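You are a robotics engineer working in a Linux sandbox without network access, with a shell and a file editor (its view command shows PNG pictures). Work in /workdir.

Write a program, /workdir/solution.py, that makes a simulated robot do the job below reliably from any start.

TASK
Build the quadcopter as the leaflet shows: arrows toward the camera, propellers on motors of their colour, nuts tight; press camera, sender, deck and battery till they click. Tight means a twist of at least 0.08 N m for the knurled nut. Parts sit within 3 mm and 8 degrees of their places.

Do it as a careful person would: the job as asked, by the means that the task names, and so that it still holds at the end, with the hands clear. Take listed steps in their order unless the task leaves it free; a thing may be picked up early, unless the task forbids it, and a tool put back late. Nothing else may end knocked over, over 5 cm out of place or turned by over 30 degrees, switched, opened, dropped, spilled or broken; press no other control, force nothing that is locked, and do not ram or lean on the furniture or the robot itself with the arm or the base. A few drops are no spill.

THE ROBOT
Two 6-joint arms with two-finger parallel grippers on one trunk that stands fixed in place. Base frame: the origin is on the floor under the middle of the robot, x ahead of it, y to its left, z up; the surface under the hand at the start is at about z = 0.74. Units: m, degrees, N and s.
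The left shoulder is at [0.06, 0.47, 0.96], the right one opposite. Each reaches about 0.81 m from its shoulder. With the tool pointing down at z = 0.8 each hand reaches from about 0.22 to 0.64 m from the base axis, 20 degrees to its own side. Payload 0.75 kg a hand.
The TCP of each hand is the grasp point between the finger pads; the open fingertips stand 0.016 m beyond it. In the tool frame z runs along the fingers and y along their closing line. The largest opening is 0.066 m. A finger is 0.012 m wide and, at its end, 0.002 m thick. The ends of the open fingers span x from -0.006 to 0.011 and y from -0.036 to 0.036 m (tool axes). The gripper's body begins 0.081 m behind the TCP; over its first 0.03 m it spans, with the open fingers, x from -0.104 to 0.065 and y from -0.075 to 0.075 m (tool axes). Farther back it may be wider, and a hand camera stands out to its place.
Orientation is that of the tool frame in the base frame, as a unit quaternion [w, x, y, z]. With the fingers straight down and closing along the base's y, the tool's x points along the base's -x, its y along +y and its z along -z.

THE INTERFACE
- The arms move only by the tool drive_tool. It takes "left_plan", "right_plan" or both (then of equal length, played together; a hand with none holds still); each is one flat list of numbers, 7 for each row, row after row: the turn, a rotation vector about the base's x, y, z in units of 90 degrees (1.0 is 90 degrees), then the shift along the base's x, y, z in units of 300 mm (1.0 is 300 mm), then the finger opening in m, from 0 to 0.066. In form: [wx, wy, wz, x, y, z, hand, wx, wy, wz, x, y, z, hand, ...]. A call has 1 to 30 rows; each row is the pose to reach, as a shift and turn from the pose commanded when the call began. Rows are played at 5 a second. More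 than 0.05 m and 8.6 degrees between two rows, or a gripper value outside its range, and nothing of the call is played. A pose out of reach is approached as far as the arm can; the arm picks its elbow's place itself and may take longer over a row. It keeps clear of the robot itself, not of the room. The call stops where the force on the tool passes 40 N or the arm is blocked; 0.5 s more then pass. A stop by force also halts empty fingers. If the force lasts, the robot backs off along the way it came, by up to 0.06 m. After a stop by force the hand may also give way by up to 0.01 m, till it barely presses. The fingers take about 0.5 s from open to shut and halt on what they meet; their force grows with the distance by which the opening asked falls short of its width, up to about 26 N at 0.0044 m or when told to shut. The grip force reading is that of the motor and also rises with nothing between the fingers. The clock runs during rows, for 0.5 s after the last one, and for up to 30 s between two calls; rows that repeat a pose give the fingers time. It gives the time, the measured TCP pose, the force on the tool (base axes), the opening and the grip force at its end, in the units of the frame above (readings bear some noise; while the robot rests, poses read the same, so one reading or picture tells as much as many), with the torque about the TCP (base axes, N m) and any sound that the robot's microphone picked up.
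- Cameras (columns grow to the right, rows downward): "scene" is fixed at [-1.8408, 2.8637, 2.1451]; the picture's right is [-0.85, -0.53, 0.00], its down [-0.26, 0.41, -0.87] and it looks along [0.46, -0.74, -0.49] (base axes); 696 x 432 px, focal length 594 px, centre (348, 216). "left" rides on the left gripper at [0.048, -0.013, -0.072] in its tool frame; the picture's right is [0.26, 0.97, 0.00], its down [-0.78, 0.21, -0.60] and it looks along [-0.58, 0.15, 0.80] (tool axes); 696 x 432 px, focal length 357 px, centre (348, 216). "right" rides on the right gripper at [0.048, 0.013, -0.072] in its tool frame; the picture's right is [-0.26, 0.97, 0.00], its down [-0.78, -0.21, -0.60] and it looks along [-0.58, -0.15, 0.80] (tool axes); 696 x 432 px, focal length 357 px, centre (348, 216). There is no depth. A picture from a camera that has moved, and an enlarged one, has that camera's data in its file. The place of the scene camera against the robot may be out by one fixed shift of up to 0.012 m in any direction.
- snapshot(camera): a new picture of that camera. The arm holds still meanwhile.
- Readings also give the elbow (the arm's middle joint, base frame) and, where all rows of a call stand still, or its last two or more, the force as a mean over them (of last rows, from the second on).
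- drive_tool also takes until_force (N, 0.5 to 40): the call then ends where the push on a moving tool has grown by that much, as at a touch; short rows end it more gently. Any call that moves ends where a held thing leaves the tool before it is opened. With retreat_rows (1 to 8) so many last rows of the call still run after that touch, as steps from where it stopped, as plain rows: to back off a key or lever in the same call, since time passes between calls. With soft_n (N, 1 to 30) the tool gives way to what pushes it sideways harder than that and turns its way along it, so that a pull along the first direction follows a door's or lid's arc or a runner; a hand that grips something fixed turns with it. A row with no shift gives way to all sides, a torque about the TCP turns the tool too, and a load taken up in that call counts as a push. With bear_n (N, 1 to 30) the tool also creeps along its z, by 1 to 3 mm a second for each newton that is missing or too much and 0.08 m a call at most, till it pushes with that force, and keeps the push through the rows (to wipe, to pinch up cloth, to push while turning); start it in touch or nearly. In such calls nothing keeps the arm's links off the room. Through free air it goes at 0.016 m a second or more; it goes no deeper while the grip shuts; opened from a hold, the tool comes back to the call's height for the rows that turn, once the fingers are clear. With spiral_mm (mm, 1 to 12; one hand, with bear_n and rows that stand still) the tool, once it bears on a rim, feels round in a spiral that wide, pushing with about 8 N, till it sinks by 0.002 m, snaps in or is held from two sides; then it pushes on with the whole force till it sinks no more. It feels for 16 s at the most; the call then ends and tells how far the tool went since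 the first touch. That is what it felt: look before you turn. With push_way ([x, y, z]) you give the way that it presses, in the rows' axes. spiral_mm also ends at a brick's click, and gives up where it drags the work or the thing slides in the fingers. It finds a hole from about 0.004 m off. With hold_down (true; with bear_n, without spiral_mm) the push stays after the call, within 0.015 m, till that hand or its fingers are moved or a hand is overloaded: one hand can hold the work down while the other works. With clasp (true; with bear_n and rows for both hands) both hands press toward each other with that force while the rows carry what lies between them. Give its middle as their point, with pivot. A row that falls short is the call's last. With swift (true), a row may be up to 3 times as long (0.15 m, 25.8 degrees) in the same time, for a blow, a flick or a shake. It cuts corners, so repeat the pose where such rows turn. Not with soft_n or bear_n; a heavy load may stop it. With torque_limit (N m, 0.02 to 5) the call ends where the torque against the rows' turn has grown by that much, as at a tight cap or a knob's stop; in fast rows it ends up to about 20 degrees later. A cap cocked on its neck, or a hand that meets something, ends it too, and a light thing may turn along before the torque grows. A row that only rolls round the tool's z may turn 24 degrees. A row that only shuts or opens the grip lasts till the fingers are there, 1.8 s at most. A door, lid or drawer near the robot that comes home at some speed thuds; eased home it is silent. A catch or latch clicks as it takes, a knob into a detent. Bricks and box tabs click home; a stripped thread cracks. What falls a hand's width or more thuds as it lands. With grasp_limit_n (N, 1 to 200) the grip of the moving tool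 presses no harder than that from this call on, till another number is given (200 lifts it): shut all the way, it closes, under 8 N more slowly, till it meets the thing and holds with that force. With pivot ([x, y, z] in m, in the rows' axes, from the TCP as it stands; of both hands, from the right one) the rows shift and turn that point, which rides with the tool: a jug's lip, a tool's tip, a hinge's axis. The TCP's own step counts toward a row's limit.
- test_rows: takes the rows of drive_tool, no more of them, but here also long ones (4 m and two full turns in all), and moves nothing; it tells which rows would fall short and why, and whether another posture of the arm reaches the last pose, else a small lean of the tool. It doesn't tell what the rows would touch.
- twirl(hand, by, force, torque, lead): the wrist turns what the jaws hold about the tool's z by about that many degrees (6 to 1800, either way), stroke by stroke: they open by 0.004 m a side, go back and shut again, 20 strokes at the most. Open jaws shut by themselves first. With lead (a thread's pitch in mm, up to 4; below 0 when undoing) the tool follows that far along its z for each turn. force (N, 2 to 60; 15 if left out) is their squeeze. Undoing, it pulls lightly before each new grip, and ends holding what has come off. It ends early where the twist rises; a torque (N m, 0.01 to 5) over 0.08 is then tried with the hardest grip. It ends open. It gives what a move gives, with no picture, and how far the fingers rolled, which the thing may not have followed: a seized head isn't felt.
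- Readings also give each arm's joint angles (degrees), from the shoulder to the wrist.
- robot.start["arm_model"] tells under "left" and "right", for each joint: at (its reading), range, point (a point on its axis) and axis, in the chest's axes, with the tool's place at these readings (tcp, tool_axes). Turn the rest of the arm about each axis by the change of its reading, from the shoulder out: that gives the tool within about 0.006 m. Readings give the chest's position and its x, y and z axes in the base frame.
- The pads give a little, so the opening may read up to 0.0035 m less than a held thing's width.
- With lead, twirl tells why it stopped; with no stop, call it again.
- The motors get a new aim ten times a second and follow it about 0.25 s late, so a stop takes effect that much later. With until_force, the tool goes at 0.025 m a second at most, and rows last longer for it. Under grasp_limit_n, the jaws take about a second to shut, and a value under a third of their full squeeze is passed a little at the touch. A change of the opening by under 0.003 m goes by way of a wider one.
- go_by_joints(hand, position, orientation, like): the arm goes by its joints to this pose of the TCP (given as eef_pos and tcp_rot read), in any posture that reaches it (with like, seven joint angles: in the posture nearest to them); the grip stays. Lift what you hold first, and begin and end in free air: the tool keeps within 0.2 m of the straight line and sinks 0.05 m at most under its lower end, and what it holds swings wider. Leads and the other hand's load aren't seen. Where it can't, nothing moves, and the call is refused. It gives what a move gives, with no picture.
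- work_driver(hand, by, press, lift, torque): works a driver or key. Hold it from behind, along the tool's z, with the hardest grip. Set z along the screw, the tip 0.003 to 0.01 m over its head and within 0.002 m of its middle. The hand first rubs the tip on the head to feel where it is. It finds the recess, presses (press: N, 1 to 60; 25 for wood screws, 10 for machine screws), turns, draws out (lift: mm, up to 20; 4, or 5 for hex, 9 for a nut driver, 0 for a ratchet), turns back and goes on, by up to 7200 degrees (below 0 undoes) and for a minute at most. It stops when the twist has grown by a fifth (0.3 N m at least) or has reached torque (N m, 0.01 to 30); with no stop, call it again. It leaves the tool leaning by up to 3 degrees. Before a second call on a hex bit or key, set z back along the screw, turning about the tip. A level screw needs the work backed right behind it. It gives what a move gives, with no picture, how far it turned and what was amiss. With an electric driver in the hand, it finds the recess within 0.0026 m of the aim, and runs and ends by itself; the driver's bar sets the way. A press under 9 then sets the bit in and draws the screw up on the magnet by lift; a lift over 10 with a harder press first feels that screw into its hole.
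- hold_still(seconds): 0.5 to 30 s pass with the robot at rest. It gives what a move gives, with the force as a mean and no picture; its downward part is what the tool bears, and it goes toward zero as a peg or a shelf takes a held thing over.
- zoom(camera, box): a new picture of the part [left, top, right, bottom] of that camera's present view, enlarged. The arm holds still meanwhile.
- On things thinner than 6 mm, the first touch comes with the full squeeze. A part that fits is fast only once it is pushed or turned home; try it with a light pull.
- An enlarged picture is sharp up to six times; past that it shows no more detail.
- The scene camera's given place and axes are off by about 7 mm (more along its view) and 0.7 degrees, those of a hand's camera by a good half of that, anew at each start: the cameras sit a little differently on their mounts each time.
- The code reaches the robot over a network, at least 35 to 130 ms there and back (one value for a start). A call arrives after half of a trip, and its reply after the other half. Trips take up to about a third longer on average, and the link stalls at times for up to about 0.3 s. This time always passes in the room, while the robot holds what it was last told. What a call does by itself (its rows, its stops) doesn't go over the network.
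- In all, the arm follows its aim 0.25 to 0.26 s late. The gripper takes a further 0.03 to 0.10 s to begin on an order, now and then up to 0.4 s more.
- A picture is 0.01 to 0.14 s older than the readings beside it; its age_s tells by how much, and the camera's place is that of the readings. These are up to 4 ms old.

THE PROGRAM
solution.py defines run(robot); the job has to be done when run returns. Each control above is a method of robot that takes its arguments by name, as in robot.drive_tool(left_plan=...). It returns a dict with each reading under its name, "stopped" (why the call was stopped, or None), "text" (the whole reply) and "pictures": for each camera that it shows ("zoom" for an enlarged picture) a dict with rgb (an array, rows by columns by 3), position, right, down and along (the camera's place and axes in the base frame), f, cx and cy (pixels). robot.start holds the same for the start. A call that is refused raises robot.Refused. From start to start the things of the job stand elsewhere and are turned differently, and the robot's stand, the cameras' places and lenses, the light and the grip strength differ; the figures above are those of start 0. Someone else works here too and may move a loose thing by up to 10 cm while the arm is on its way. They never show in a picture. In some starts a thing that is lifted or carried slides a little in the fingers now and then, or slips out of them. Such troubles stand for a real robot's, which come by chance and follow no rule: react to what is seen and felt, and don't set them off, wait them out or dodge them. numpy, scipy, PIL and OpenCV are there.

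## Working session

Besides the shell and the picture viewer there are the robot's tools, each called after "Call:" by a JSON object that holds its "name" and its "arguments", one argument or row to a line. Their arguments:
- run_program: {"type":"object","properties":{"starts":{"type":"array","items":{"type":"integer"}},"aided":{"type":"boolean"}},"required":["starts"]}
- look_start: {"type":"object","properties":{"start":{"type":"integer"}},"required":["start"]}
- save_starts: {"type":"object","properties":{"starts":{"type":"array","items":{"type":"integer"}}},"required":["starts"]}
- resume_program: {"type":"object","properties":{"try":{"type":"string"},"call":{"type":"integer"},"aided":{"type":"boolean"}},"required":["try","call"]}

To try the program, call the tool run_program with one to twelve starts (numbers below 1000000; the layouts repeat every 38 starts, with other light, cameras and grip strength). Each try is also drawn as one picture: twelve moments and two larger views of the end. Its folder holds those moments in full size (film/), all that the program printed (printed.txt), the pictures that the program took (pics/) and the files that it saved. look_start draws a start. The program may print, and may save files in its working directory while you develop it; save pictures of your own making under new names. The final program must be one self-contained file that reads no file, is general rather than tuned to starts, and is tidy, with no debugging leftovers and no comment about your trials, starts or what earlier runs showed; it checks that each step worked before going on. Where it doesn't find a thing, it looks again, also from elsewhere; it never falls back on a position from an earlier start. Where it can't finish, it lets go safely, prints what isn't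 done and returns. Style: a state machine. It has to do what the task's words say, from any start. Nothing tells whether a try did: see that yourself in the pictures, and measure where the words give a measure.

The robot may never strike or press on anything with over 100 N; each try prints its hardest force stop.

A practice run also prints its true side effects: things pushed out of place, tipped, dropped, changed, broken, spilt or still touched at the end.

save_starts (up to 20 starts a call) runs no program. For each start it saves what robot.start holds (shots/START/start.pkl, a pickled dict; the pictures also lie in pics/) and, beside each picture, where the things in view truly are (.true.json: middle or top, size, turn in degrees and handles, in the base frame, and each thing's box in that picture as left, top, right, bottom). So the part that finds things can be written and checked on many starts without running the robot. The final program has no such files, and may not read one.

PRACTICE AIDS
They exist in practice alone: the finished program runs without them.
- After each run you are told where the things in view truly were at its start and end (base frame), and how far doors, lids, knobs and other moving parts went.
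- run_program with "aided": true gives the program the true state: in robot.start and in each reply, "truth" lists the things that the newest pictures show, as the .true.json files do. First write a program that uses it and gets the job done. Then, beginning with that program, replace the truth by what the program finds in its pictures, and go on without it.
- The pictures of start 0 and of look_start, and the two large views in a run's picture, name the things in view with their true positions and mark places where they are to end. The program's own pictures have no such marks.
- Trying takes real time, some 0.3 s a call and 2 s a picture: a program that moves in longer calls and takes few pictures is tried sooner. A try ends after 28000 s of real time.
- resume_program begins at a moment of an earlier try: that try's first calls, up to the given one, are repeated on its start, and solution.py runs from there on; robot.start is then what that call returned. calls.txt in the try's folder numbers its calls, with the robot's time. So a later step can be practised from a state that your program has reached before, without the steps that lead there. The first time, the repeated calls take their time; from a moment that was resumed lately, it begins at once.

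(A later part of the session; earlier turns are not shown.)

```bash
cd /workdir; ls -la . src dev; wc -l src/*.py dev/*.py
```

```text
.:
total 44
drwxr-xr-x  8 agent agent 4096 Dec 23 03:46 .
drwxr-xr-x 22 root  root  4096 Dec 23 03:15 ..
drwxr-xr-x  3 agent agent 4096 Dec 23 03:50 dev
drwxr-xr-x  2 agent agent 4096 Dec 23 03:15 pics
drwxr-xr-x 12 agent agent 4096 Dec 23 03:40 runs
drwxr-xr-x 42 agent agent 4096 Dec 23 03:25 shots
-rw-r--r--  1 agent agent 4582 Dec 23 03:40 solution.py
drwxr-xr-x  2 agent agent 4096 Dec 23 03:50 src
drwxr-xr-x  3 agent agent 4096 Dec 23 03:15 start0

dev:
total 76
drwxr-xr-x 3 agent agent  4096 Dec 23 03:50 .
drwxr-xr-x 8 agent agent  4096 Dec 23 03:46 ..
drwxr-xr-x 2 agent agent  4096 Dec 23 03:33 __pycache__
-rw-r--r-- 1 agent agent   291 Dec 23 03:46 build.py
-rw-r--r-- 1 agent agent 30109 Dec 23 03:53 core.py
-rw-r--r-- 1 agent agent  2749 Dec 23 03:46 dv.py
-rw-r--r-- 1 agent agent  1541 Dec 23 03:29 kin.py
-rw-r--r-- 1 agent agent  4685 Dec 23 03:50 models.py
-rw-r--r-- 1 agent agent   527 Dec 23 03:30 mont.py
-rw-r--r-- 1 agent agent  3434 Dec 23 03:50 parts.py
-rw-r--r-- 1 agent agent  1233 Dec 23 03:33 rec.py

src:
total 48
drwxr-xr-x 2 agent agent  4096 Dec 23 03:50 .
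drwxr-xr-x 8 agent agent  4096 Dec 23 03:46 ..
-rw-r--r-- 1 agent agent  4649 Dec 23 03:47 a_geom.py
-rw-r--r-- 1 agent agent  6894 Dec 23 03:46 b_solids.py
-rw-r--r-- 1 agent agent  5932 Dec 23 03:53 c_shapes.py
-rw-r--r-- 1 agent agent 12628 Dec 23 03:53 d_vision.py
  155 src/a_geom.py
  143 src/b_solids.py
  128 src/c_shapes.py
  246 src/d_vision.py
    6 dev/build.py
  678 dev/core.py
   48 dev/dv.py
   31 dev/kin.py
   59 dev/models.py
   12 dev/mont.py
   46 dev/parts.py
   24 dev/rec.py
 1576 total
```

```bash
cd /workdir; cat src/a_geom.py src/b_solids.py
```

```text
"""Builds the quadcopter of the leaflet with two soft arms and their hand cameras.

Lengths are in mm and poses are 4 x 4 matrices in the base frame. Every part has its origin in
the middle of its underside, z up and its front toward -y.
"""
import itertools

import cv2
import numpy as np
from scipy.spatial import ConvexHull, cKDTree
from scipy.spatial.transform import Rotation

cv2.setNumThreads(1)

# ---------------------------------------------------------------------------- geometry

TABLE = 740.0
UP = np.array([0.0, 0.0, 1.0])


def unit(v):
    v = np.asarray(v, float)
    return v / (np.linalg.norm(v, axis=-1, keepdims=True) + 1e-12)


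def norm(v):
    return float(np.linalg.norm(v))


def turn(vector):
    """The rotation matrix of a rotation vector in degrees."""
    return cv2.Rodrigues(np.radians(np.asarray(vector, float)))[0]


def turn_vector(R):
    return np.degrees(Rotation.from_matrix(R).as_rotvec())


def rx(angle):
    return turn([angle, 0, 0])


def ry(angle):
    return turn([0, angle, 0])


def rz(angle):
    return turn([0, 0, angle])


def pose(p=(0, 0, 0), R=None):
    T = np.eye(4)
    T[:3, 3] = p
    if R is not None:
        T[:3, :3] = R
    return T


def inv(T):
    return pose(-T[:3, :3].T @ T[:3, 3], T[:3, :3].T)


def apply(T, points):
    return np.asarray(points, float) @ T[:3, :3].T + T[:3, 3]


def shifted(T, shift):
    return pose(T[:3, 3] + shift, T[:3, :3])


def nudged(T, step):
    """T turned about its own origin by step[:3] and shifted by step[3:], in base axes."""
    return pose(T[:3, 3] + step[3:], turn(step[:3]) @ T[:3, :3])


def difference(A, B):
    """The step that nudges B into A."""
    return np.r_[turn_vector(A[:3, :3] @ B[:3, :3].T), A[:3, 3] - B[:3, 3]]


def yaw_of(T):
    return float(np.degrees(np.arctan2(T[1, 0] - T[0, 1], T[0, 0] + T[1, 1])))


def tilt_of(T):
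    return float(np.degrees(np.arccos(np.clip(T[2, 2], -1, 1))))


def wrapped(angle):
    return (angle + 180.0) % 360.0 - 180.0


def swing(a, b):
    """The least rotation that takes direction a to direction b."""
    a, b = unit(a), unit(b)
    axis = np.cross(a, b)
    return turn(unit(axis) * np.degrees(np.arctan2(norm(axis), a @ b)))


def spread(tilt, yaw, side, height):
    """The covariance of a pose, from standard deviations in base axes."""
    return np.diag(np.square([tilt, tilt, yaw, side, side, height], dtype=float))


# ---------------------------------------------------------------------------- kinematics

HANDS = ('left', 'right')
SIDE = {'left': 1.0, 'right': -1.0}
SHOULDER = {'left': np.array([60.0, 470.0, 960.0]), 'right': np.array([60.0, -470.0, 960.0])}
JOINT_SIGN = {'left': np.array([-1.0, 1, 1, -1, 1, -1]), 'right': np.ones(6)}
JOINT_LOW = np.array([-175.0, -104, 2, -175, -105, -175])
JOINT_HIGH = np.array([175.0, 70, 178, 175, 126, 175])
JOINT_AXES = np.eye(3)[[2, 1, 1, 2, 1, 2]]
LINKS = np.array([[0, 0, 0], [59.5, 0, 300], [0, 0, 200], [0, 0, 100], [0, 0, 104.7], [0, 0, 95]])


def link_poses(hand, q):
    """The pose of each link at its joint, and last that of the tool."""
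    p, R, poses = SHOULDER[hand], np.eye(3), []
    for axis, angle, link in zip(JOINT_AXES, q, LINKS):
        R = R @ turn(axis * angle)
        poses.append(pose(p, R))
        p = p + R @ link
    return poses + [pose(p, R)]


def forward(hand, q):
    return link_poses(hand, q)[-1]


def inverse(hand, T):
    """Elbow-up joint angles for one tool pose or a stack of them; NaN where out of reach."""
    R = T[..., :3, :3]
    w = T[..., :3, 3] - 199.7 * R[..., 2] - SHOULDER[hand]
    upper, fore, crank = np.hypot(59.5, 300), 300.0, np.arctan2(59.5, 300)
    out = np.hypot(w[..., 0], w[..., 1])
    cosine = (out ** 2 + w[..., 2] ** 2 - upper ** 2 - fore ** 2) / (2 * upper * fore)
    bend = np.arccos(np.where(np.abs(cosine) <= 1, cosine, np.nan))
    q1 = np.arctan2(w[..., 1], w[..., 0])
    q2 = (np.arctan2(out, w[..., 2]) - crank
          - np.arctan2(fore * np.sin(bend), upper + fore * np.cos(bend)))
    q3 = bend + crank
    c1, s1, c, s = np.cos(q1), np.sin(q1), np.cos(q2 + q3), np.sin(q2 + q3)
    forearm = np.stack([np.stack([c1 * c, s1 * c, -s], -1), np.stack([-s1, c1, 0 * s], -1),
                        np.stack([c1 * s, s1 * s, c], -1)], -2)
    M = forearm @ R
    q4 = np.arctan2(M[..., 1, 2], M[..., 0, 2])
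    q5 = np.arccos(np.clip(M[..., 2, 2], -1, 1))
    q6 = np.arctan2(M[..., 2, 1], -M[..., 2, 0])
    return np.degrees(np.stack([q1, q2, q3, q4, q5, q6], -1))


def nominal_mount(hand):
    """The camera's pose in the tool frame."""
    return pose([48.3, -12.9 * SIDE[hand], -73.0], rz(165 * SIDE[hand]) @ ry(36.7) @ rz(-90))
# ---------------------------------------------------------------------------- solids

(ANY, HOLE, METAL, DARK, GREY, WHITE, RED, ORANGE, YELLOW, GREEN, BLUE, PURPLE,
 WOOD) = MATERIALS = range(13)


class Hull:
    """A convex solid. Its edges are sampled as (point, tangent, two face normals)."""

    def __init__(self, corners, material, traced=True):
        self.corners = np.asarray(corners, float)
        self.material, self.traced = material, traced
        hull = ConvexHull(self.corners)
        _, first, face = np.unique(hull.equations.round(5) + 0.0, axis=0, return_index=True,
                                   return_inverse=True)
        self.normals, self.offsets = hull.equations[first, :3], -hull.equations[first, 3]
        edges = {}
        for i, (triangle, others) in enumerate(zip(hull.simplices, hull.neighbors)):
            for k, j in enumerate(others):
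                if hull.equations[i, :3] @ hull.equations[j, :3] < 0.9999:
                    edges[tuple(sorted(np.delete(triangle, k)))] = face[i], face[j]
        rows = []
        for (a, b), (f, g) in sorted(edges.items()):
            a, b = self.corners[a], self.corners[b]
            count = int(norm(b - a) / 1.0 + 0.37)
            rows += [[a + (b - a) * (k + 0.5) / count, unit(b - a), self.normals[f],
                      self.normals[g]] for k in range(count)]
        self.samples = np.array(rows).reshape(-1, 4, 3)

    def edges(self, eye):
        return self.samples

    def hit(self, eye, rays):
        """Depth and surface normal where each ray enters."""
        slope = rays @ self.normals.T
        depth = (self.offsets - self.normals @ eye) / np.where(slope == 0, 1e-12, slope)
        entry = np.where(slope < 0, depth, -np.inf)
        near, far = entry.max(1), np.where(slope >= 0, depth, np.inf).min(1)
        return np.where((near < far) & (far > 0), near, np.inf), self.normals[entry.argmax(1)]

    def distance(self, points):
        return (points @ self.normals.T - self.offsets).max(1)


class Round:
    """A cylinder along the z axis of its pose."""

    def __init__(self, T, radius, height, material, traced=True):
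        self.T, self.back, self.radius, self.height = T, inv(T), radius, height
        self.material, self.traced = material, traced
        angle = np.linspace(0, 2 * np.pi, max(20, int(6.3 * radius + 0.37)), endpoint=False)
        out = np.c_[np.cos(angle), np.sin(angle), 0 * angle] @ T[:3, :3].T
        axis = np.broadcast_to(T[:3, 2], out.shape)
        self.samples = np.concatenate([
            np.stack([T[:3, 3] + radius * out + z * axis, np.cross(axis, out), out, way * axis], 1)
            for z, way in ((height, 1), (0, -1))])
        self.corners = self.samples[:, 0]

    def edges(self, eye):
        x, y, _ = apply(self.back, eye)
        half = np.arccos(min(1.0, self.radius / (np.hypot(x, y) + 1e-9)))
        count = int(self.height + 0.37)
        rows = [self.samples]
        for angle in np.arctan2(y, x) + np.array([-half, half]):
            foot = apply(self.T, [self.radius * np.cos(angle), self.radius * np.sin(angle), 0])
            P = foot + np.outer((np.arange(count) + 0.5) * self.height / max(count, 1),
                                self.T[:3, 2])
            rows.append(np.stack([P, P * 0 + self.T[:3, 2], unit(eye - P), unit(P - eye)], 1))
        return np.concatenate(rows)

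    def hit(self, eye, rays):
        e, d = apply(self.back, eye), rays @ self.T[:3, :3] + 1e-12
        a, b = d[:, 0] ** 2 + d[:, 1] ** 2, d[:, :2] @ e[:2]
        square = b * b - a * (e[:2] @ e[:2] - self.radius ** 2)
        root = np.sqrt(np.maximum(square, 0))
        lids = np.sort([-e[2] / d[:, 2], (self.height - e[2]) / d[:, 2]], axis=0)
        near, far = np.maximum((-b - root) / a, lids[0]), np.minimum((-b + root) / a, lids[1])
        normal = np.where((near > lids[0])[:, None],
                          (e + near[:, None] * d) * [1, 1, 0] / self.radius,
                          -np.sign(d[:, 2:]) * UP)
        return (np.where((square > 0) & (near < far) & (far > 0), near, np.inf),
                normal @ self.T[:3, :3].T)

    def distance(self, points):
        p = apply(self.back, points)
        return np.maximum(np.hypot(p[:, 0], p[:, 1]) - self.radius,
                          np.maximum(-p[:, 2], p[:, 2] - self.height))


def prism(outline, low, high, material, traced=True, T=np.eye(4)):
    return Hull(apply(T, [[x, y, z] for z in (low, high) for x, y in outline]), material, traced)


def box(x, y, half_x, half_y, low, high, material, traced=True, T=np.eye(4)):
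    outline = [(x + i * half_x, y + j * half_y) for i, j in ((-1, -1), (1, -1), (1, 1), (-1, 1))]
    return prism(outline, low, high, material, traced, T)


def rod(x, y, radius, low, high, material, traced=True, T=np.eye(4)):
    return Round(T @ pose([x, y, low]), radius, high - low, material, traced)


def hole(x, y, radius, z):
    return rod(x, y, radius, z - 0.02, z + 0.02, HOLE)


def arrow(tip, neck, tail, head, stem, z):
    return [prism([(0, tip), (head, neck), (-head, neck)], z - 0.5, z + 0.02, WHITE),
            box(0, (neck + tail) / 2, stem, (tail - neck) / 2, z - 0.5, z + 0.02, WHITE)]


class Shape:
    """A rigid set of solids."""

    def __init__(self, solids):
        self.solids = solids
        self.corners = np.concatenate([s.corners for s in solids])
        self.middle = (self.corners.min(0) + self.corners.max(0)) / 2
        self.radius = np.linalg.norm(self.corners - self.middle, axis=1).max()
        self.middles = np.array([(s.corners.min(0) + s.corners.max(0)) / 2 for s in solids])
        self.radii = np.array([np.linalg.norm(s.corners - m, axis=1).max() + 0.1
                               for s, m in zip(solids, self.middles)])

    def edges(self, eye):
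        """All edge samples, and the solid that each belongs to."""
        parts = [(s.edges(eye), i) for i, s in enumerate(self.solids) if s.traced]
        return (np.concatenate([e for e, _ in parts]),
                np.concatenate([np.full(len(e), i) for e, i in parts]))

    def cast(self, T, eye, rays):
        """Depth, solid, material and normal of the first hit of each ray, with the shape at T."""
        eye, rays = apply(inv(T), eye), rays @ T[:3, :3]
        depth, solid = np.full(len(rays), np.inf), np.full(len(rays), -1)
        normal = np.zeros((len(rays), 3))
        toward = self.middles - eye
        near = (toward ** 2).sum(1) - (unit(rays) @ toward.T) ** 2 < self.radii ** 2
        for i in np.flatnonzero(near.any(0)):
            which = np.flatnonzero(near[:, i])
            d, n = self.solids[i].hit(eye, rays[which])
            nearer = d < depth[which]
            which = which[nearer]
            depth[which], solid[which], normal[which] = d[nearer], i, n[nearer]
        return depth, solid, np.array([s.material for s in self.solids] + [ANY])[solid], normal
```

```bash
cd /workdir; cat src/c_shapes.py src/d_vision.py
```

```text
# ---------------------------------------------------------------------------- the gripper

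OPEN = 66.0
TIP = np.array([3.0, 0.0, 16.0])


def finger_solids(width, grow=0.0, length=48.0, traced=False):
    """The tapered ends of the two fingers and their roots, in the tool frame."""
    def section(back, bulge=0.0):
        return [[x, width / 2 + y, TIP[2] - back + (grow if back == 0 else 0)]
                for x in (-2 - 0.355 * back - grow, 8 + 0.204 * back + bulge + grow)
                for y in (0.098 * back - grow, min(1.55 + 0.435 * back, 25.5) + grow)]

    end = np.array(section(0) + section(length))
    root = np.array(section(47) + section(56, 9.5) + section(66, 10) + section(80))
    return [Hull(corners * [1, side, 1], DARK, traced and corners is end)
            for corners in (end, root) for side in (-1, 1)]


# ---------------------------------------------------------------------------- the kit

CORNERS = ((-1, -1), (1, -1), (1, 1), (-1, 1))
PLATE, MOTOR_TOP = 11.0, 30.0
STACK_PINS = [(15.25 * i, 15.25 * j) for i, j in CORNERS]
DECK_PINS = [(17.0 * i, 46.0 * j) for i, j in CORNERS]
MOTORS = [(82.0 * i, 82.0 * j) for i, j in CORNERS]
MOTOR_COLOURS = (BLUE, GREEN, BLUE, GREEN)


def fence(y, half_x, half_y, wall, low, high, material):
    return [solid for i in (-1, 1) for solid in (
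        box(i * (half_x + wall / 2), y, wall / 2, half_y, low, high, material),
        box(0, y + i * (half_y + wall / 2), half_x + wall, wall / 2, low, high, material))]


def carbon(outline, low, high, T=np.eye(4)):
    """A carbon plate: its sides mirror the table, so only its top face is traced."""
    return [prism(outline, high - 0.1, high, DARK, T=T),
            prism(outline, low, high - 0.1, METAL, False, T)]


def frame_solids(colours):
    half = [(15, -77), (23.9, -52), (23.9, 52), (16, 76)]
    solids = carbon(half + [(-x, y) for x, y in half], 6, PLATE)
    for (x, y), colour in zip(MOTORS, colours):
        solids += carbon([(20, 6.9), (20, -6.9), (105, -6.9), (105, 6.9)], 6, 10.8,
                         pose(R=rz(np.degrees(np.arctan2(y, x)))))
        solids += [rod(x, y, 15.3, 10.7, 10.8, DARK), rod(x, y, 15.3, 6, 10.7, METAL, False),
                   rod(x, y, 13.9, 10.8, 26.4, METAL, False), rod(x, y, 13.9, 26.4, 28.9, colour),
                   rod(x, y, 13, 28.4, MOTOR_TOP, colour), rod(x, y, 2.4, MOTOR_TOP, 46, METAL)]
        solids += [box(9, 0, 2.47, 2.08, 29.6, MOTOR_TOP + 0.02, DARK,
                       T=pose([x, y, 0], rz(60 * k))) for k in range(6)]
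    solids += [rod(x, y, 1.45, PLATE, 30.7, METAL) for x, y in STACK_PINS]
    solids += [rod(x, y, 1.95, PLATE, 44, METAL) for x, y in DECK_PINS]
    solids += fence(-64, 9.95, 8.45, 2.4, PLATE, 14.8, ORANGE)
    solids += [box(11.55 * i, -64, 0.8, 7.9, 14.6, 18.8, ORANGE) for i in (-1, 1)]
    solids += fence(64, 12.45, 7.45, 2.1, PLATE, 15.9, GREY)
    return solids + arrow(-40.75, -33.9, -28.7, 5.5, 1.95, PLATE)


def grommets(material):
    return [solid for x, y in STACK_PINS
            for solid in (rod(x, y, 3.1, 0, 5.65, material), hole(x, y, 1.7, 5.65))]


def power_board_solids():
    solids = [box(0, 0, 21.95, 20.95, 1.9, 3.55, RED), box(0, 0, 11.55, 13.85, 3.55, 4.9, RED)]
    for i in (-1, 1):
        solids.append(box(5 * i, 18.1, 3.05, 2.65, 3.3, 3.65, METAL))
        solids += [box(17.5 * i, 7 * k, 2.3, 2.7, 3.3, 4.6, DARK) for k in (-1, 0, 1)]
    return solids + grommets(DARK) + arrow(-9.3, -0.87, 5.6, 6.7, 2.4, 4.9)


def flight_board_solids():
    return [box(0, 0, 18.95, 18.95, 1.95, 3.55, BLUE), box(15, 0, 2.3, 6.1, 3.55, 5.2, WHITE),
            box(0, 0, 5.05, 5.05, 3.55, 4.6, DARK, T=pose([0, 5, 0], rz(45))),
            box(-14.4, 0, 3, 4.2, 3.55, 5.8, METAL),
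            *grommets(YELLOW), *arrow(-15.5, -8.4, -3, 5.7, 2.05, 3.55)]


def spacer_solids():
    return [box(0, 0, 19, 19, 0, 5, ORANGE), hole(0, 0, 10.9, 5),
            *[hole(x, y, 1.92, 5) for x, y in STACK_PINS]]


def camera_solids():
    lens = pose([0, 0, 12.2], rx(90))
    return [box(0, 0, 9.45, 7.9, 0, 19.9, WHITE), rod(0, 0, 5.4, 7.9, 12.5, DARK, T=lens),
            rod(0, 0, 6.95, 12.5, 18.1, DARK, T=lens)]


def sender_solids():
    return [box(0, 0, 12, 6.9, 0, 14.3, METAL), rod(0, 0, 3, 14.3, 20, METAL, False),
            rod(0, 0, 1.5, 20, 35.1, DARK), rod(0, 0, 5.55, 35.1, 42.2, RED),
            rod(0, 0, 4.3, 41.7, 44.1, RED)]


def deck_solids():
    return [*carbon([(22 * i, 54 * j) for i, j in CORNERS], 0, 3),
            *fence(0, 17.9, 36.45, 3, 3, 12, ORANGE), *[hole(x, y, 2.7, 3) for x, y in DECK_PINS]]


def battery_solids():
    return [box(0, 0, 17.2, 35.7, 0.5, 29.6, YELLOW), box(0, -35.6, 7.8, 0.5, 16.3, 24.6, DARK)]


def propeller_solids(colour):
    pitch = 1 if colour == BLUE else -1
    stations = ((6, 3.2, 1.7), (12, 3.7, 2.5), (20, 5.65, 3.0), (30, 6.95, 2.8), (42, 6.9, 2.2),
                (54, 5.3, 1.35), (60, 3.75, 0.85), (63.3, 1.0, 0.1))
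    cuts = [[[x, way * pitch * y, 4 + way * z + skin] for way in (-1, 1) for skin in (-0.2, 0.2)]
            for x, y, z in stations]
    return [rod(0, 0, 6.85, 0, 7.9, colour), hole(0, 0, 2.47, 7.9),
            *[Hull(np.array(a + b) * [way, way, 1], colour)
              for way in (-1, 1) for a, b in zip(cuts, cuts[1:])]]


def tube_solids(radius, bore, height, material):
    return [rod(0, 0, radius, 0, height, material), hole(0, 0, bore, height), hole(0, 0, bore, 0)]


SHAPES = {name: Shape(solids) for name, solids in {
    'frame': frame_solids(MOTOR_COLOURS), 'power board': power_board_solids(),
    'spacer': spacer_solids(), 'flight board': flight_board_solids(), 'camera': camera_solids(),
    'sender': sender_solids(), 'standoff': tube_solids(4.95, 2.4, 28, PURPLE),
    'deck': deck_solids(), 'blue propeller': propeller_solids(BLUE),
    'green propeller': propeller_solids(GREEN), 'nut': tube_solids(8.3, 2.5, 12, METAL),
    'battery': battery_solids()}.items()}
# ---------------------------------------------------------------------------- pictures

WOOD_COLOUR = np.array([196.0, 150.0, 101.0])


def ramp(value, zero, one):
    return np.clip((value - zero) / (one - zero), 0, 1)


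def colour_table():
    """How well each of 64 ** 3 white-balanced colours suits each material."""
    level = (np.arange(64, dtype=np.float32) * 4 + 2) / 255
    rgb = np.stack(np.meshgrid(level, level, level, indexing='ij'), -1).reshape(1, -1, 3)
    hue, sat, val = cv2.cvtColor(rgb, cv2.COLOR_RGB2HSV)[0].T

    def tint(low, high, soft, pale):
        off = np.abs(wrapped(hue - (low + high) / 2)) - (high - low) / 2
        return ramp(off, soft, 0) * ramp(sat, pale - 0.12, pale) * ramp(sat * val, 0.03, 0.08)

    plain = np.maximum(ramp(sat, 0.4, 0.25), ramp(val, 0.35, 0.2))
    return np.array([np.ones_like(hue), np.ones_like(hue), np.ones_like(hue),
                     plain * ramp(val, 0.95, 0.6), plain, plain * ramp(val, 0.2, 0.4),
                     tint(-14, 6, 6, 0.4), tint(9, 23, 5, 0.52), tint(44, 62, 6, 0.45),
                     tint(85, 150, 15, 0.3), tint(205, 238, 10, 0.38), tint(258, 335, 14, 0.3),
                     tint(26, 39, 5, 0.33)], np.float32)


SUITS = colour_table()


def white_balance(pictures):
    """Channel gains that give the table's wood its usual hue."""
    rgb = np.concatenate([p[::4, ::4].reshape(-1, 3) for p in pictures]).astype(np.float32)
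    hue, sat, val = cv2.cvtColor(rgb[None] / 255, cv2.COLOR_RGB2HSV)[0].T
    wood = (hue > 20) & (hue < 44) & (sat > 0.3) & (val > 0.35) & (val < 0.97)
    if wood.sum() < 200:
        return np.ones(3)
    gain = np.median(WOOD_COLOUR / rgb[wood].clip(1) * rgb[wood, 1:2], axis=0)
    return gain / gain[1]


class View:
    """A picture with the pose of its camera (x right, y down, z along the view)."""

    def __init__(self, picture, T, gain=1.0, covers=()):
        self.T, self.eye, self.covers = T, T[:3, 3], list(covers)
        self.f, self.centre = picture['f'], np.array([picture['cx'], picture['cy']]) - 0.5
        self.rgb = cv2.GaussianBlur(picture['rgb'] * np.float32(gain), (0, 0), 0.7)
        level = np.clip(self.rgb, 0, 255).astype(np.int32) >> 2
        self.colour = level[..., 0] << 12 | level[..., 1] << 6 | level[..., 2]
        self.size = np.array(self.rgb.shape[1::-1])

    def project(self, points):
        local = (np.asarray(points, float) - self.eye) @ self.T[:3, :3]
        depth = np.maximum(local[..., 2], 1e-3)
        return self.centre + self.f * local[..., :2] / depth[..., None], depth

    def rays(self, pixels):
        flat = (np.asarray(pixels, float) - self.centre) / self.f
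        return flat @ self.T[:3, :2].T + self.T[:3, 2]

    def on_plane(self, pixels, z):
        rays = self.rays(pixels)
        return self.eye + rays * (z - self.eye[2]) / np.minimum(rays[..., 2:], -1e-3)

    def inside(self, pixels, margin=4):
        return ((pixels > margin) & (pixels < self.size - 1 - margin)).all(-1)

    def clear(self, points):
        """Which points are in the picture and not behind the fingers."""
        pixels, depth = self.project(points)
        free = self.inside(pixels)
        for shape, T in self.covers:
            free &= shape.cast(T, self.eye, self.rays(pixels))[0] > depth
        return free

    def at(self, pixels):
        """Flat indices of the nearest pixels."""
        whole = np.clip(np.rint(pixels), 0, self.size - 1).astype(np.int32)
        return whole[..., 1] * self.size[0] + whole[..., 0]


# ---------------------------------------------------------------------------- fitting shapes

def edge_worth(inner, outer, step, inner_colour, outer_colour):
    """How much a colour step looks like the edge between an inner and an outer material."""
    size = np.sqrt((step ** 2).sum(-1))
    worth = size ** 2 / (size ** 2 + 22.0 ** 2)
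    worth = worth * (0.03 + SUITS[inner, inner_colour]) * (0.1 + 0.9 * SUITS[outer, outer_colour])
    worth *= 1 - 0.85 * ((inner >= RED) & (outer == ANY)) * SUITS[inner, outer_colour]
    brighter = ((inner == DARK) & (outer == ANY) | (outer == WHITE) & (inner != WHITE)
                | (inner == DARK) & (outer == GREY))
    darker = (inner == WHITE) & (outer != WHITE) & (outer != ANY)
    rise = step.sum(-1)
    return worth * np.where(brighter & (rise < 0) | darker & (rise > 0), 0.25, 1)


class Outline:
    """The edges of a shape that a view should show, with the materials on their two sides."""

    def __init__(self, shape, T, view, others=(), most=900):
        self.view = view
        eye = apply(inv(T), view.eye)
        samples, solid = shape.edges(eye)
        facing = np.einsum('nkj,nj->nk', samples[:, 2:], eye - samples[:, 0]).max(1) > 0
        pixels, depth = view.project(apply(T, samples[:, 0]))
        index = np.flatnonzero(facing & view.inside(pixels))
        if len(index):
            share = min(view.f / np.median(depth[index]) / 1.5, 1.6 * most / len(index))
            index = index[(np.arange(len(index)) * share) % 1 < share]
        samples, solid, pixels, depth = samples[index], solid[index], pixels[index], depth[index]
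        self.points, self.tangents = samples[:, 0], samples[:, 1]
        normal = self.place(T)[1]
        rays = view.rays(np.concatenate([pixels - 0.6 * normal, pixels + 0.6 * normal]))
        hit, which, material, face = shape.cast(T, view.eye, rays)
        for other, place in others:
            d, _, m, _ = other.cast(place, view.eye, rays)
            nearer = d < hit - 0.05
            hit[nearer], which[nearer], material[nearer] = d[nearer], -2, m[nearer]
        hit, which, material = hit.reshape(2, -1), which.reshape(2, -1), material.reshape(2, -1)
        face = face.reshape(2, -1, 3)
        slack = 0.3 + 3.0 * depth / view.f
        own = (which == solid) & (np.abs(hit - depth) < 1.5 + slack)
        hidden = ((which != solid) & (hit < depth - slack)).any(0)
        flush = (material[0] == material[1]) & ((face[0] * face[1]).sum(1) > 0.9)
        keep = own.any(0) & ~hidden & ~flush & view.clear(apply(T, self.points))
        keep &= (material != DARK).any(0)
        self.index, self.solid, self.points = index[keep], solid[keep], self.points[keep]
        self.tangents = np.where(own[0, :, None], self.tangents, -self.tangents)[keep]
        self.inner, self.outer = np.where(own[0], material, material[::-1])[:, keep]
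        lit = np.where(own[0], face @ T[2, :3], face[::-1] @ T[2, :3])[:, keep].clip(0)
        faint = (self.inner == self.outer) | (self.inner == METAL) | (self.inner == WHITE)
        contrast = np.where(self.inner == self.outer, np.abs(lit[0] - lit[1]), lit[0])
        self.weight = np.where(faint, 0.35 + 0.65 * contrast, 1.0)

    def place(self, T):
        """Pixels, outward normals and depths of the samples with the shape at T."""
        pixels, depth = self.view.project(apply(T, self.points))
        along = unit(self.view.project(apply(T, self.points + 0.05 * self.tangents))[0] - pixels)
        return pixels, along[:, ::-1] * [1, -1], depth

    def scores(self, T, shifts, gap=2.0, most=160):
        """The mean edge worth for each shift of the outline in the picture."""
        some = slice(None, None, len(self.points) // most + 1)
        pixels, normal, _ = self.place(T)
        a = self.view.at((pixels - gap * normal)[some, None] + shifts)
        b = self.view.at((pixels + gap * normal)[some, None] + shifts)
        rgb, colour = self.view.rgb.reshape(-1, 3), self.view.colour.ravel()
        worth = edge_worth(self.inner[some, None], self.outer[some, None], rgb[b] - rgb[a],
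                           colour[a], colour[b])
        return self.weight[some] @ worth / (self.weight[some].sum() + 3)

    def measure(self, T, reach):
        """Finds the candidate edges across each sample."""
        self.pixels, self.normal, _ = self.place(T)
        steps = np.arange(-reach - 2, reach + 3)
        line = self.pixels[:, None] + steps[:, None] * self.normal[:, None]
        along = (self.normal[:, ::-1] * [1, -1])[:, None]
        rgb = sum(cv2.remap(self.view.rgb, (line + k * along).astype(np.float32), None,
                            cv2.INTER_CUBIC, borderMode=cv2.BORDER_REPLICATE)
                  for k in (-1, 0, 1)) / 3
        colour = self.view.colour.ravel()[self.view.at(line)]
        step = rgb[:, 2:] - rgb[:, :-2]
        size = np.linalg.norm(step, axis=2)
        before, here, after = size[:, :-2], size[:, 1:-1], size[:, 2:]
        peak = (here >= before) & (here > after)
        self.offsets = steps[2:-2] + peak * 0.5 * (after - before) / np.maximum(
            2 * here - before - after, 1e-6)
        self.worth = peak * edge_worth(self.inner[:, None], self.outer[:, None], step[:, 1:-1],
                                       colour[:, :-4], colour[:, 4:])
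        self.worth *= np.sqrt(here / (cv2.dilate(here, np.ones((1, 7))) + 1e-6))

    def residuals(self, T, width):
        """Distance to the likeliest edge, its weight and the Jacobian, for each sample."""
        world = apply(T, self.points)
        pixels, depth = self.view.project(world)
        miss = self.offsets - ((pixels - self.pixels) * self.normal).sum(1, keepdims=True)
        likely = self.worth * np.exp(-0.5 * (miss / width) ** 2)
        rows, best = np.arange(len(miss)), likely.argmax(1)
        slant = -((pixels - self.view.centre) * self.normal).sum(1) / self.view.f
        pull = np.c_[self.normal, slant] @ self.view.T[:3, :3].T * (self.view.f / depth)[:, None]
        jacobian = np.c_[np.radians(np.cross(world - T[:3, 3], pull)), pull]
        return miss[rows, best], likely[rows, best] * self.weight, jacobian


class Fit:
    """A fitted pose, its covariance, the share of the expected edges found, and their number."""

    def __init__(self, T, cov, quality=0.0, support=0.0, outlines=()):
        self.T, self.cov, self.quality, self.support = T, cov, quality, support
        self.outlines = outlines


def refine(shape, T, views, prior, cov, others=(), rounds=((6, 3.0, 1.5), (3, 1.2, 0.8))):
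    """Slides a shape (or one for each view) from T onto the edges, under a Gaussian prior."""
    stiffness = np.linalg.inv(cov)
    shapes = shape if isinstance(shape, list) else [shape] * len(views)
    result = Fit(T, cov)
    for reach, wide, narrow in rounds:
        outlines = [Outline(s, T, view, others) for s, view in zip(shapes, views)]
        outlines = [o for o in outlines if len(o.points) > 5]
        if not outlines:
            return Fit(T, cov)
        for outline in outlines:
            outline.measure(T, reach)
        for width in np.geomspace(wide, narrow, 6):
            miss, weight, J = map(np.concatenate, zip(*[o.residuals(T, width) for o in outlines]))
            trust = weight / width ** 2
            H = J.T @ (J * trust[:, None]) + stiffness
            T = nudged(T, np.linalg.solve(H, J.T @ (trust * miss)
                                          + stiffness @ difference(prior, T)))
        expected = sum(o.weight.sum() for o in outlines)
        result = Fit(T, np.linalg.inv(H), weight.sum() / (expected + 3), weight.sum(), outlines)
    return result


def sweep(shape, guesses, view, cov, reach, others=()):
    """Shifts each guessed pose over the picture by up to reach mm; the best come first."""
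    found = []
    for T in guesses:
        outline = Outline(shape, T, view, others, most=250)
        if len(outline.points) < 8:
            continue
        middle = apply(T, outline.points.mean(0))
        pixel, depth = view.project(middle)
        span = reach * view.f / depth
        pitch = max(2.0, span / 12)
        line = np.arange(-np.ceil(span / pitch), np.ceil(span / pitch) + 1) * pitch
        shifts = np.stack(np.meshgrid(line, line), -1).reshape(-1, 2)
        shifts = shifts[np.linalg.norm(shifts, axis=1) <= span + pitch]
        score = outline.scores(T, shifts, gap=0.5 + 0.75 * pitch)
        score *= 1 - 0.1 * (shifts ** 2).sum(1) / (span + pitch) ** 2
        J = (view.project(middle + np.eye(3))[0] - pixel).T
        move = cov[3:, 3:] @ J.T @ np.linalg.solve(J @ cov[3:, 3:] @ J.T, shifts[score.argmax()])
        found.append((score.max(), shifted(T, move), T))
    return sorted(found, key=lambda item: -item[0])


def locate(shape, guesses, views, cov, reach, others=(), tries=2):
    """The best fit of a shape near any of the guessed poses."""
    best = Fit(guesses[0], cov)
    for _, T, guess in sweep(shape, guesses, views[0], cov, reach, others)[:tries]:
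        fit = refine(shape, T, views, guess, cov, others)
        if fit.quality > best.quality:
            best = fit
    return best
```

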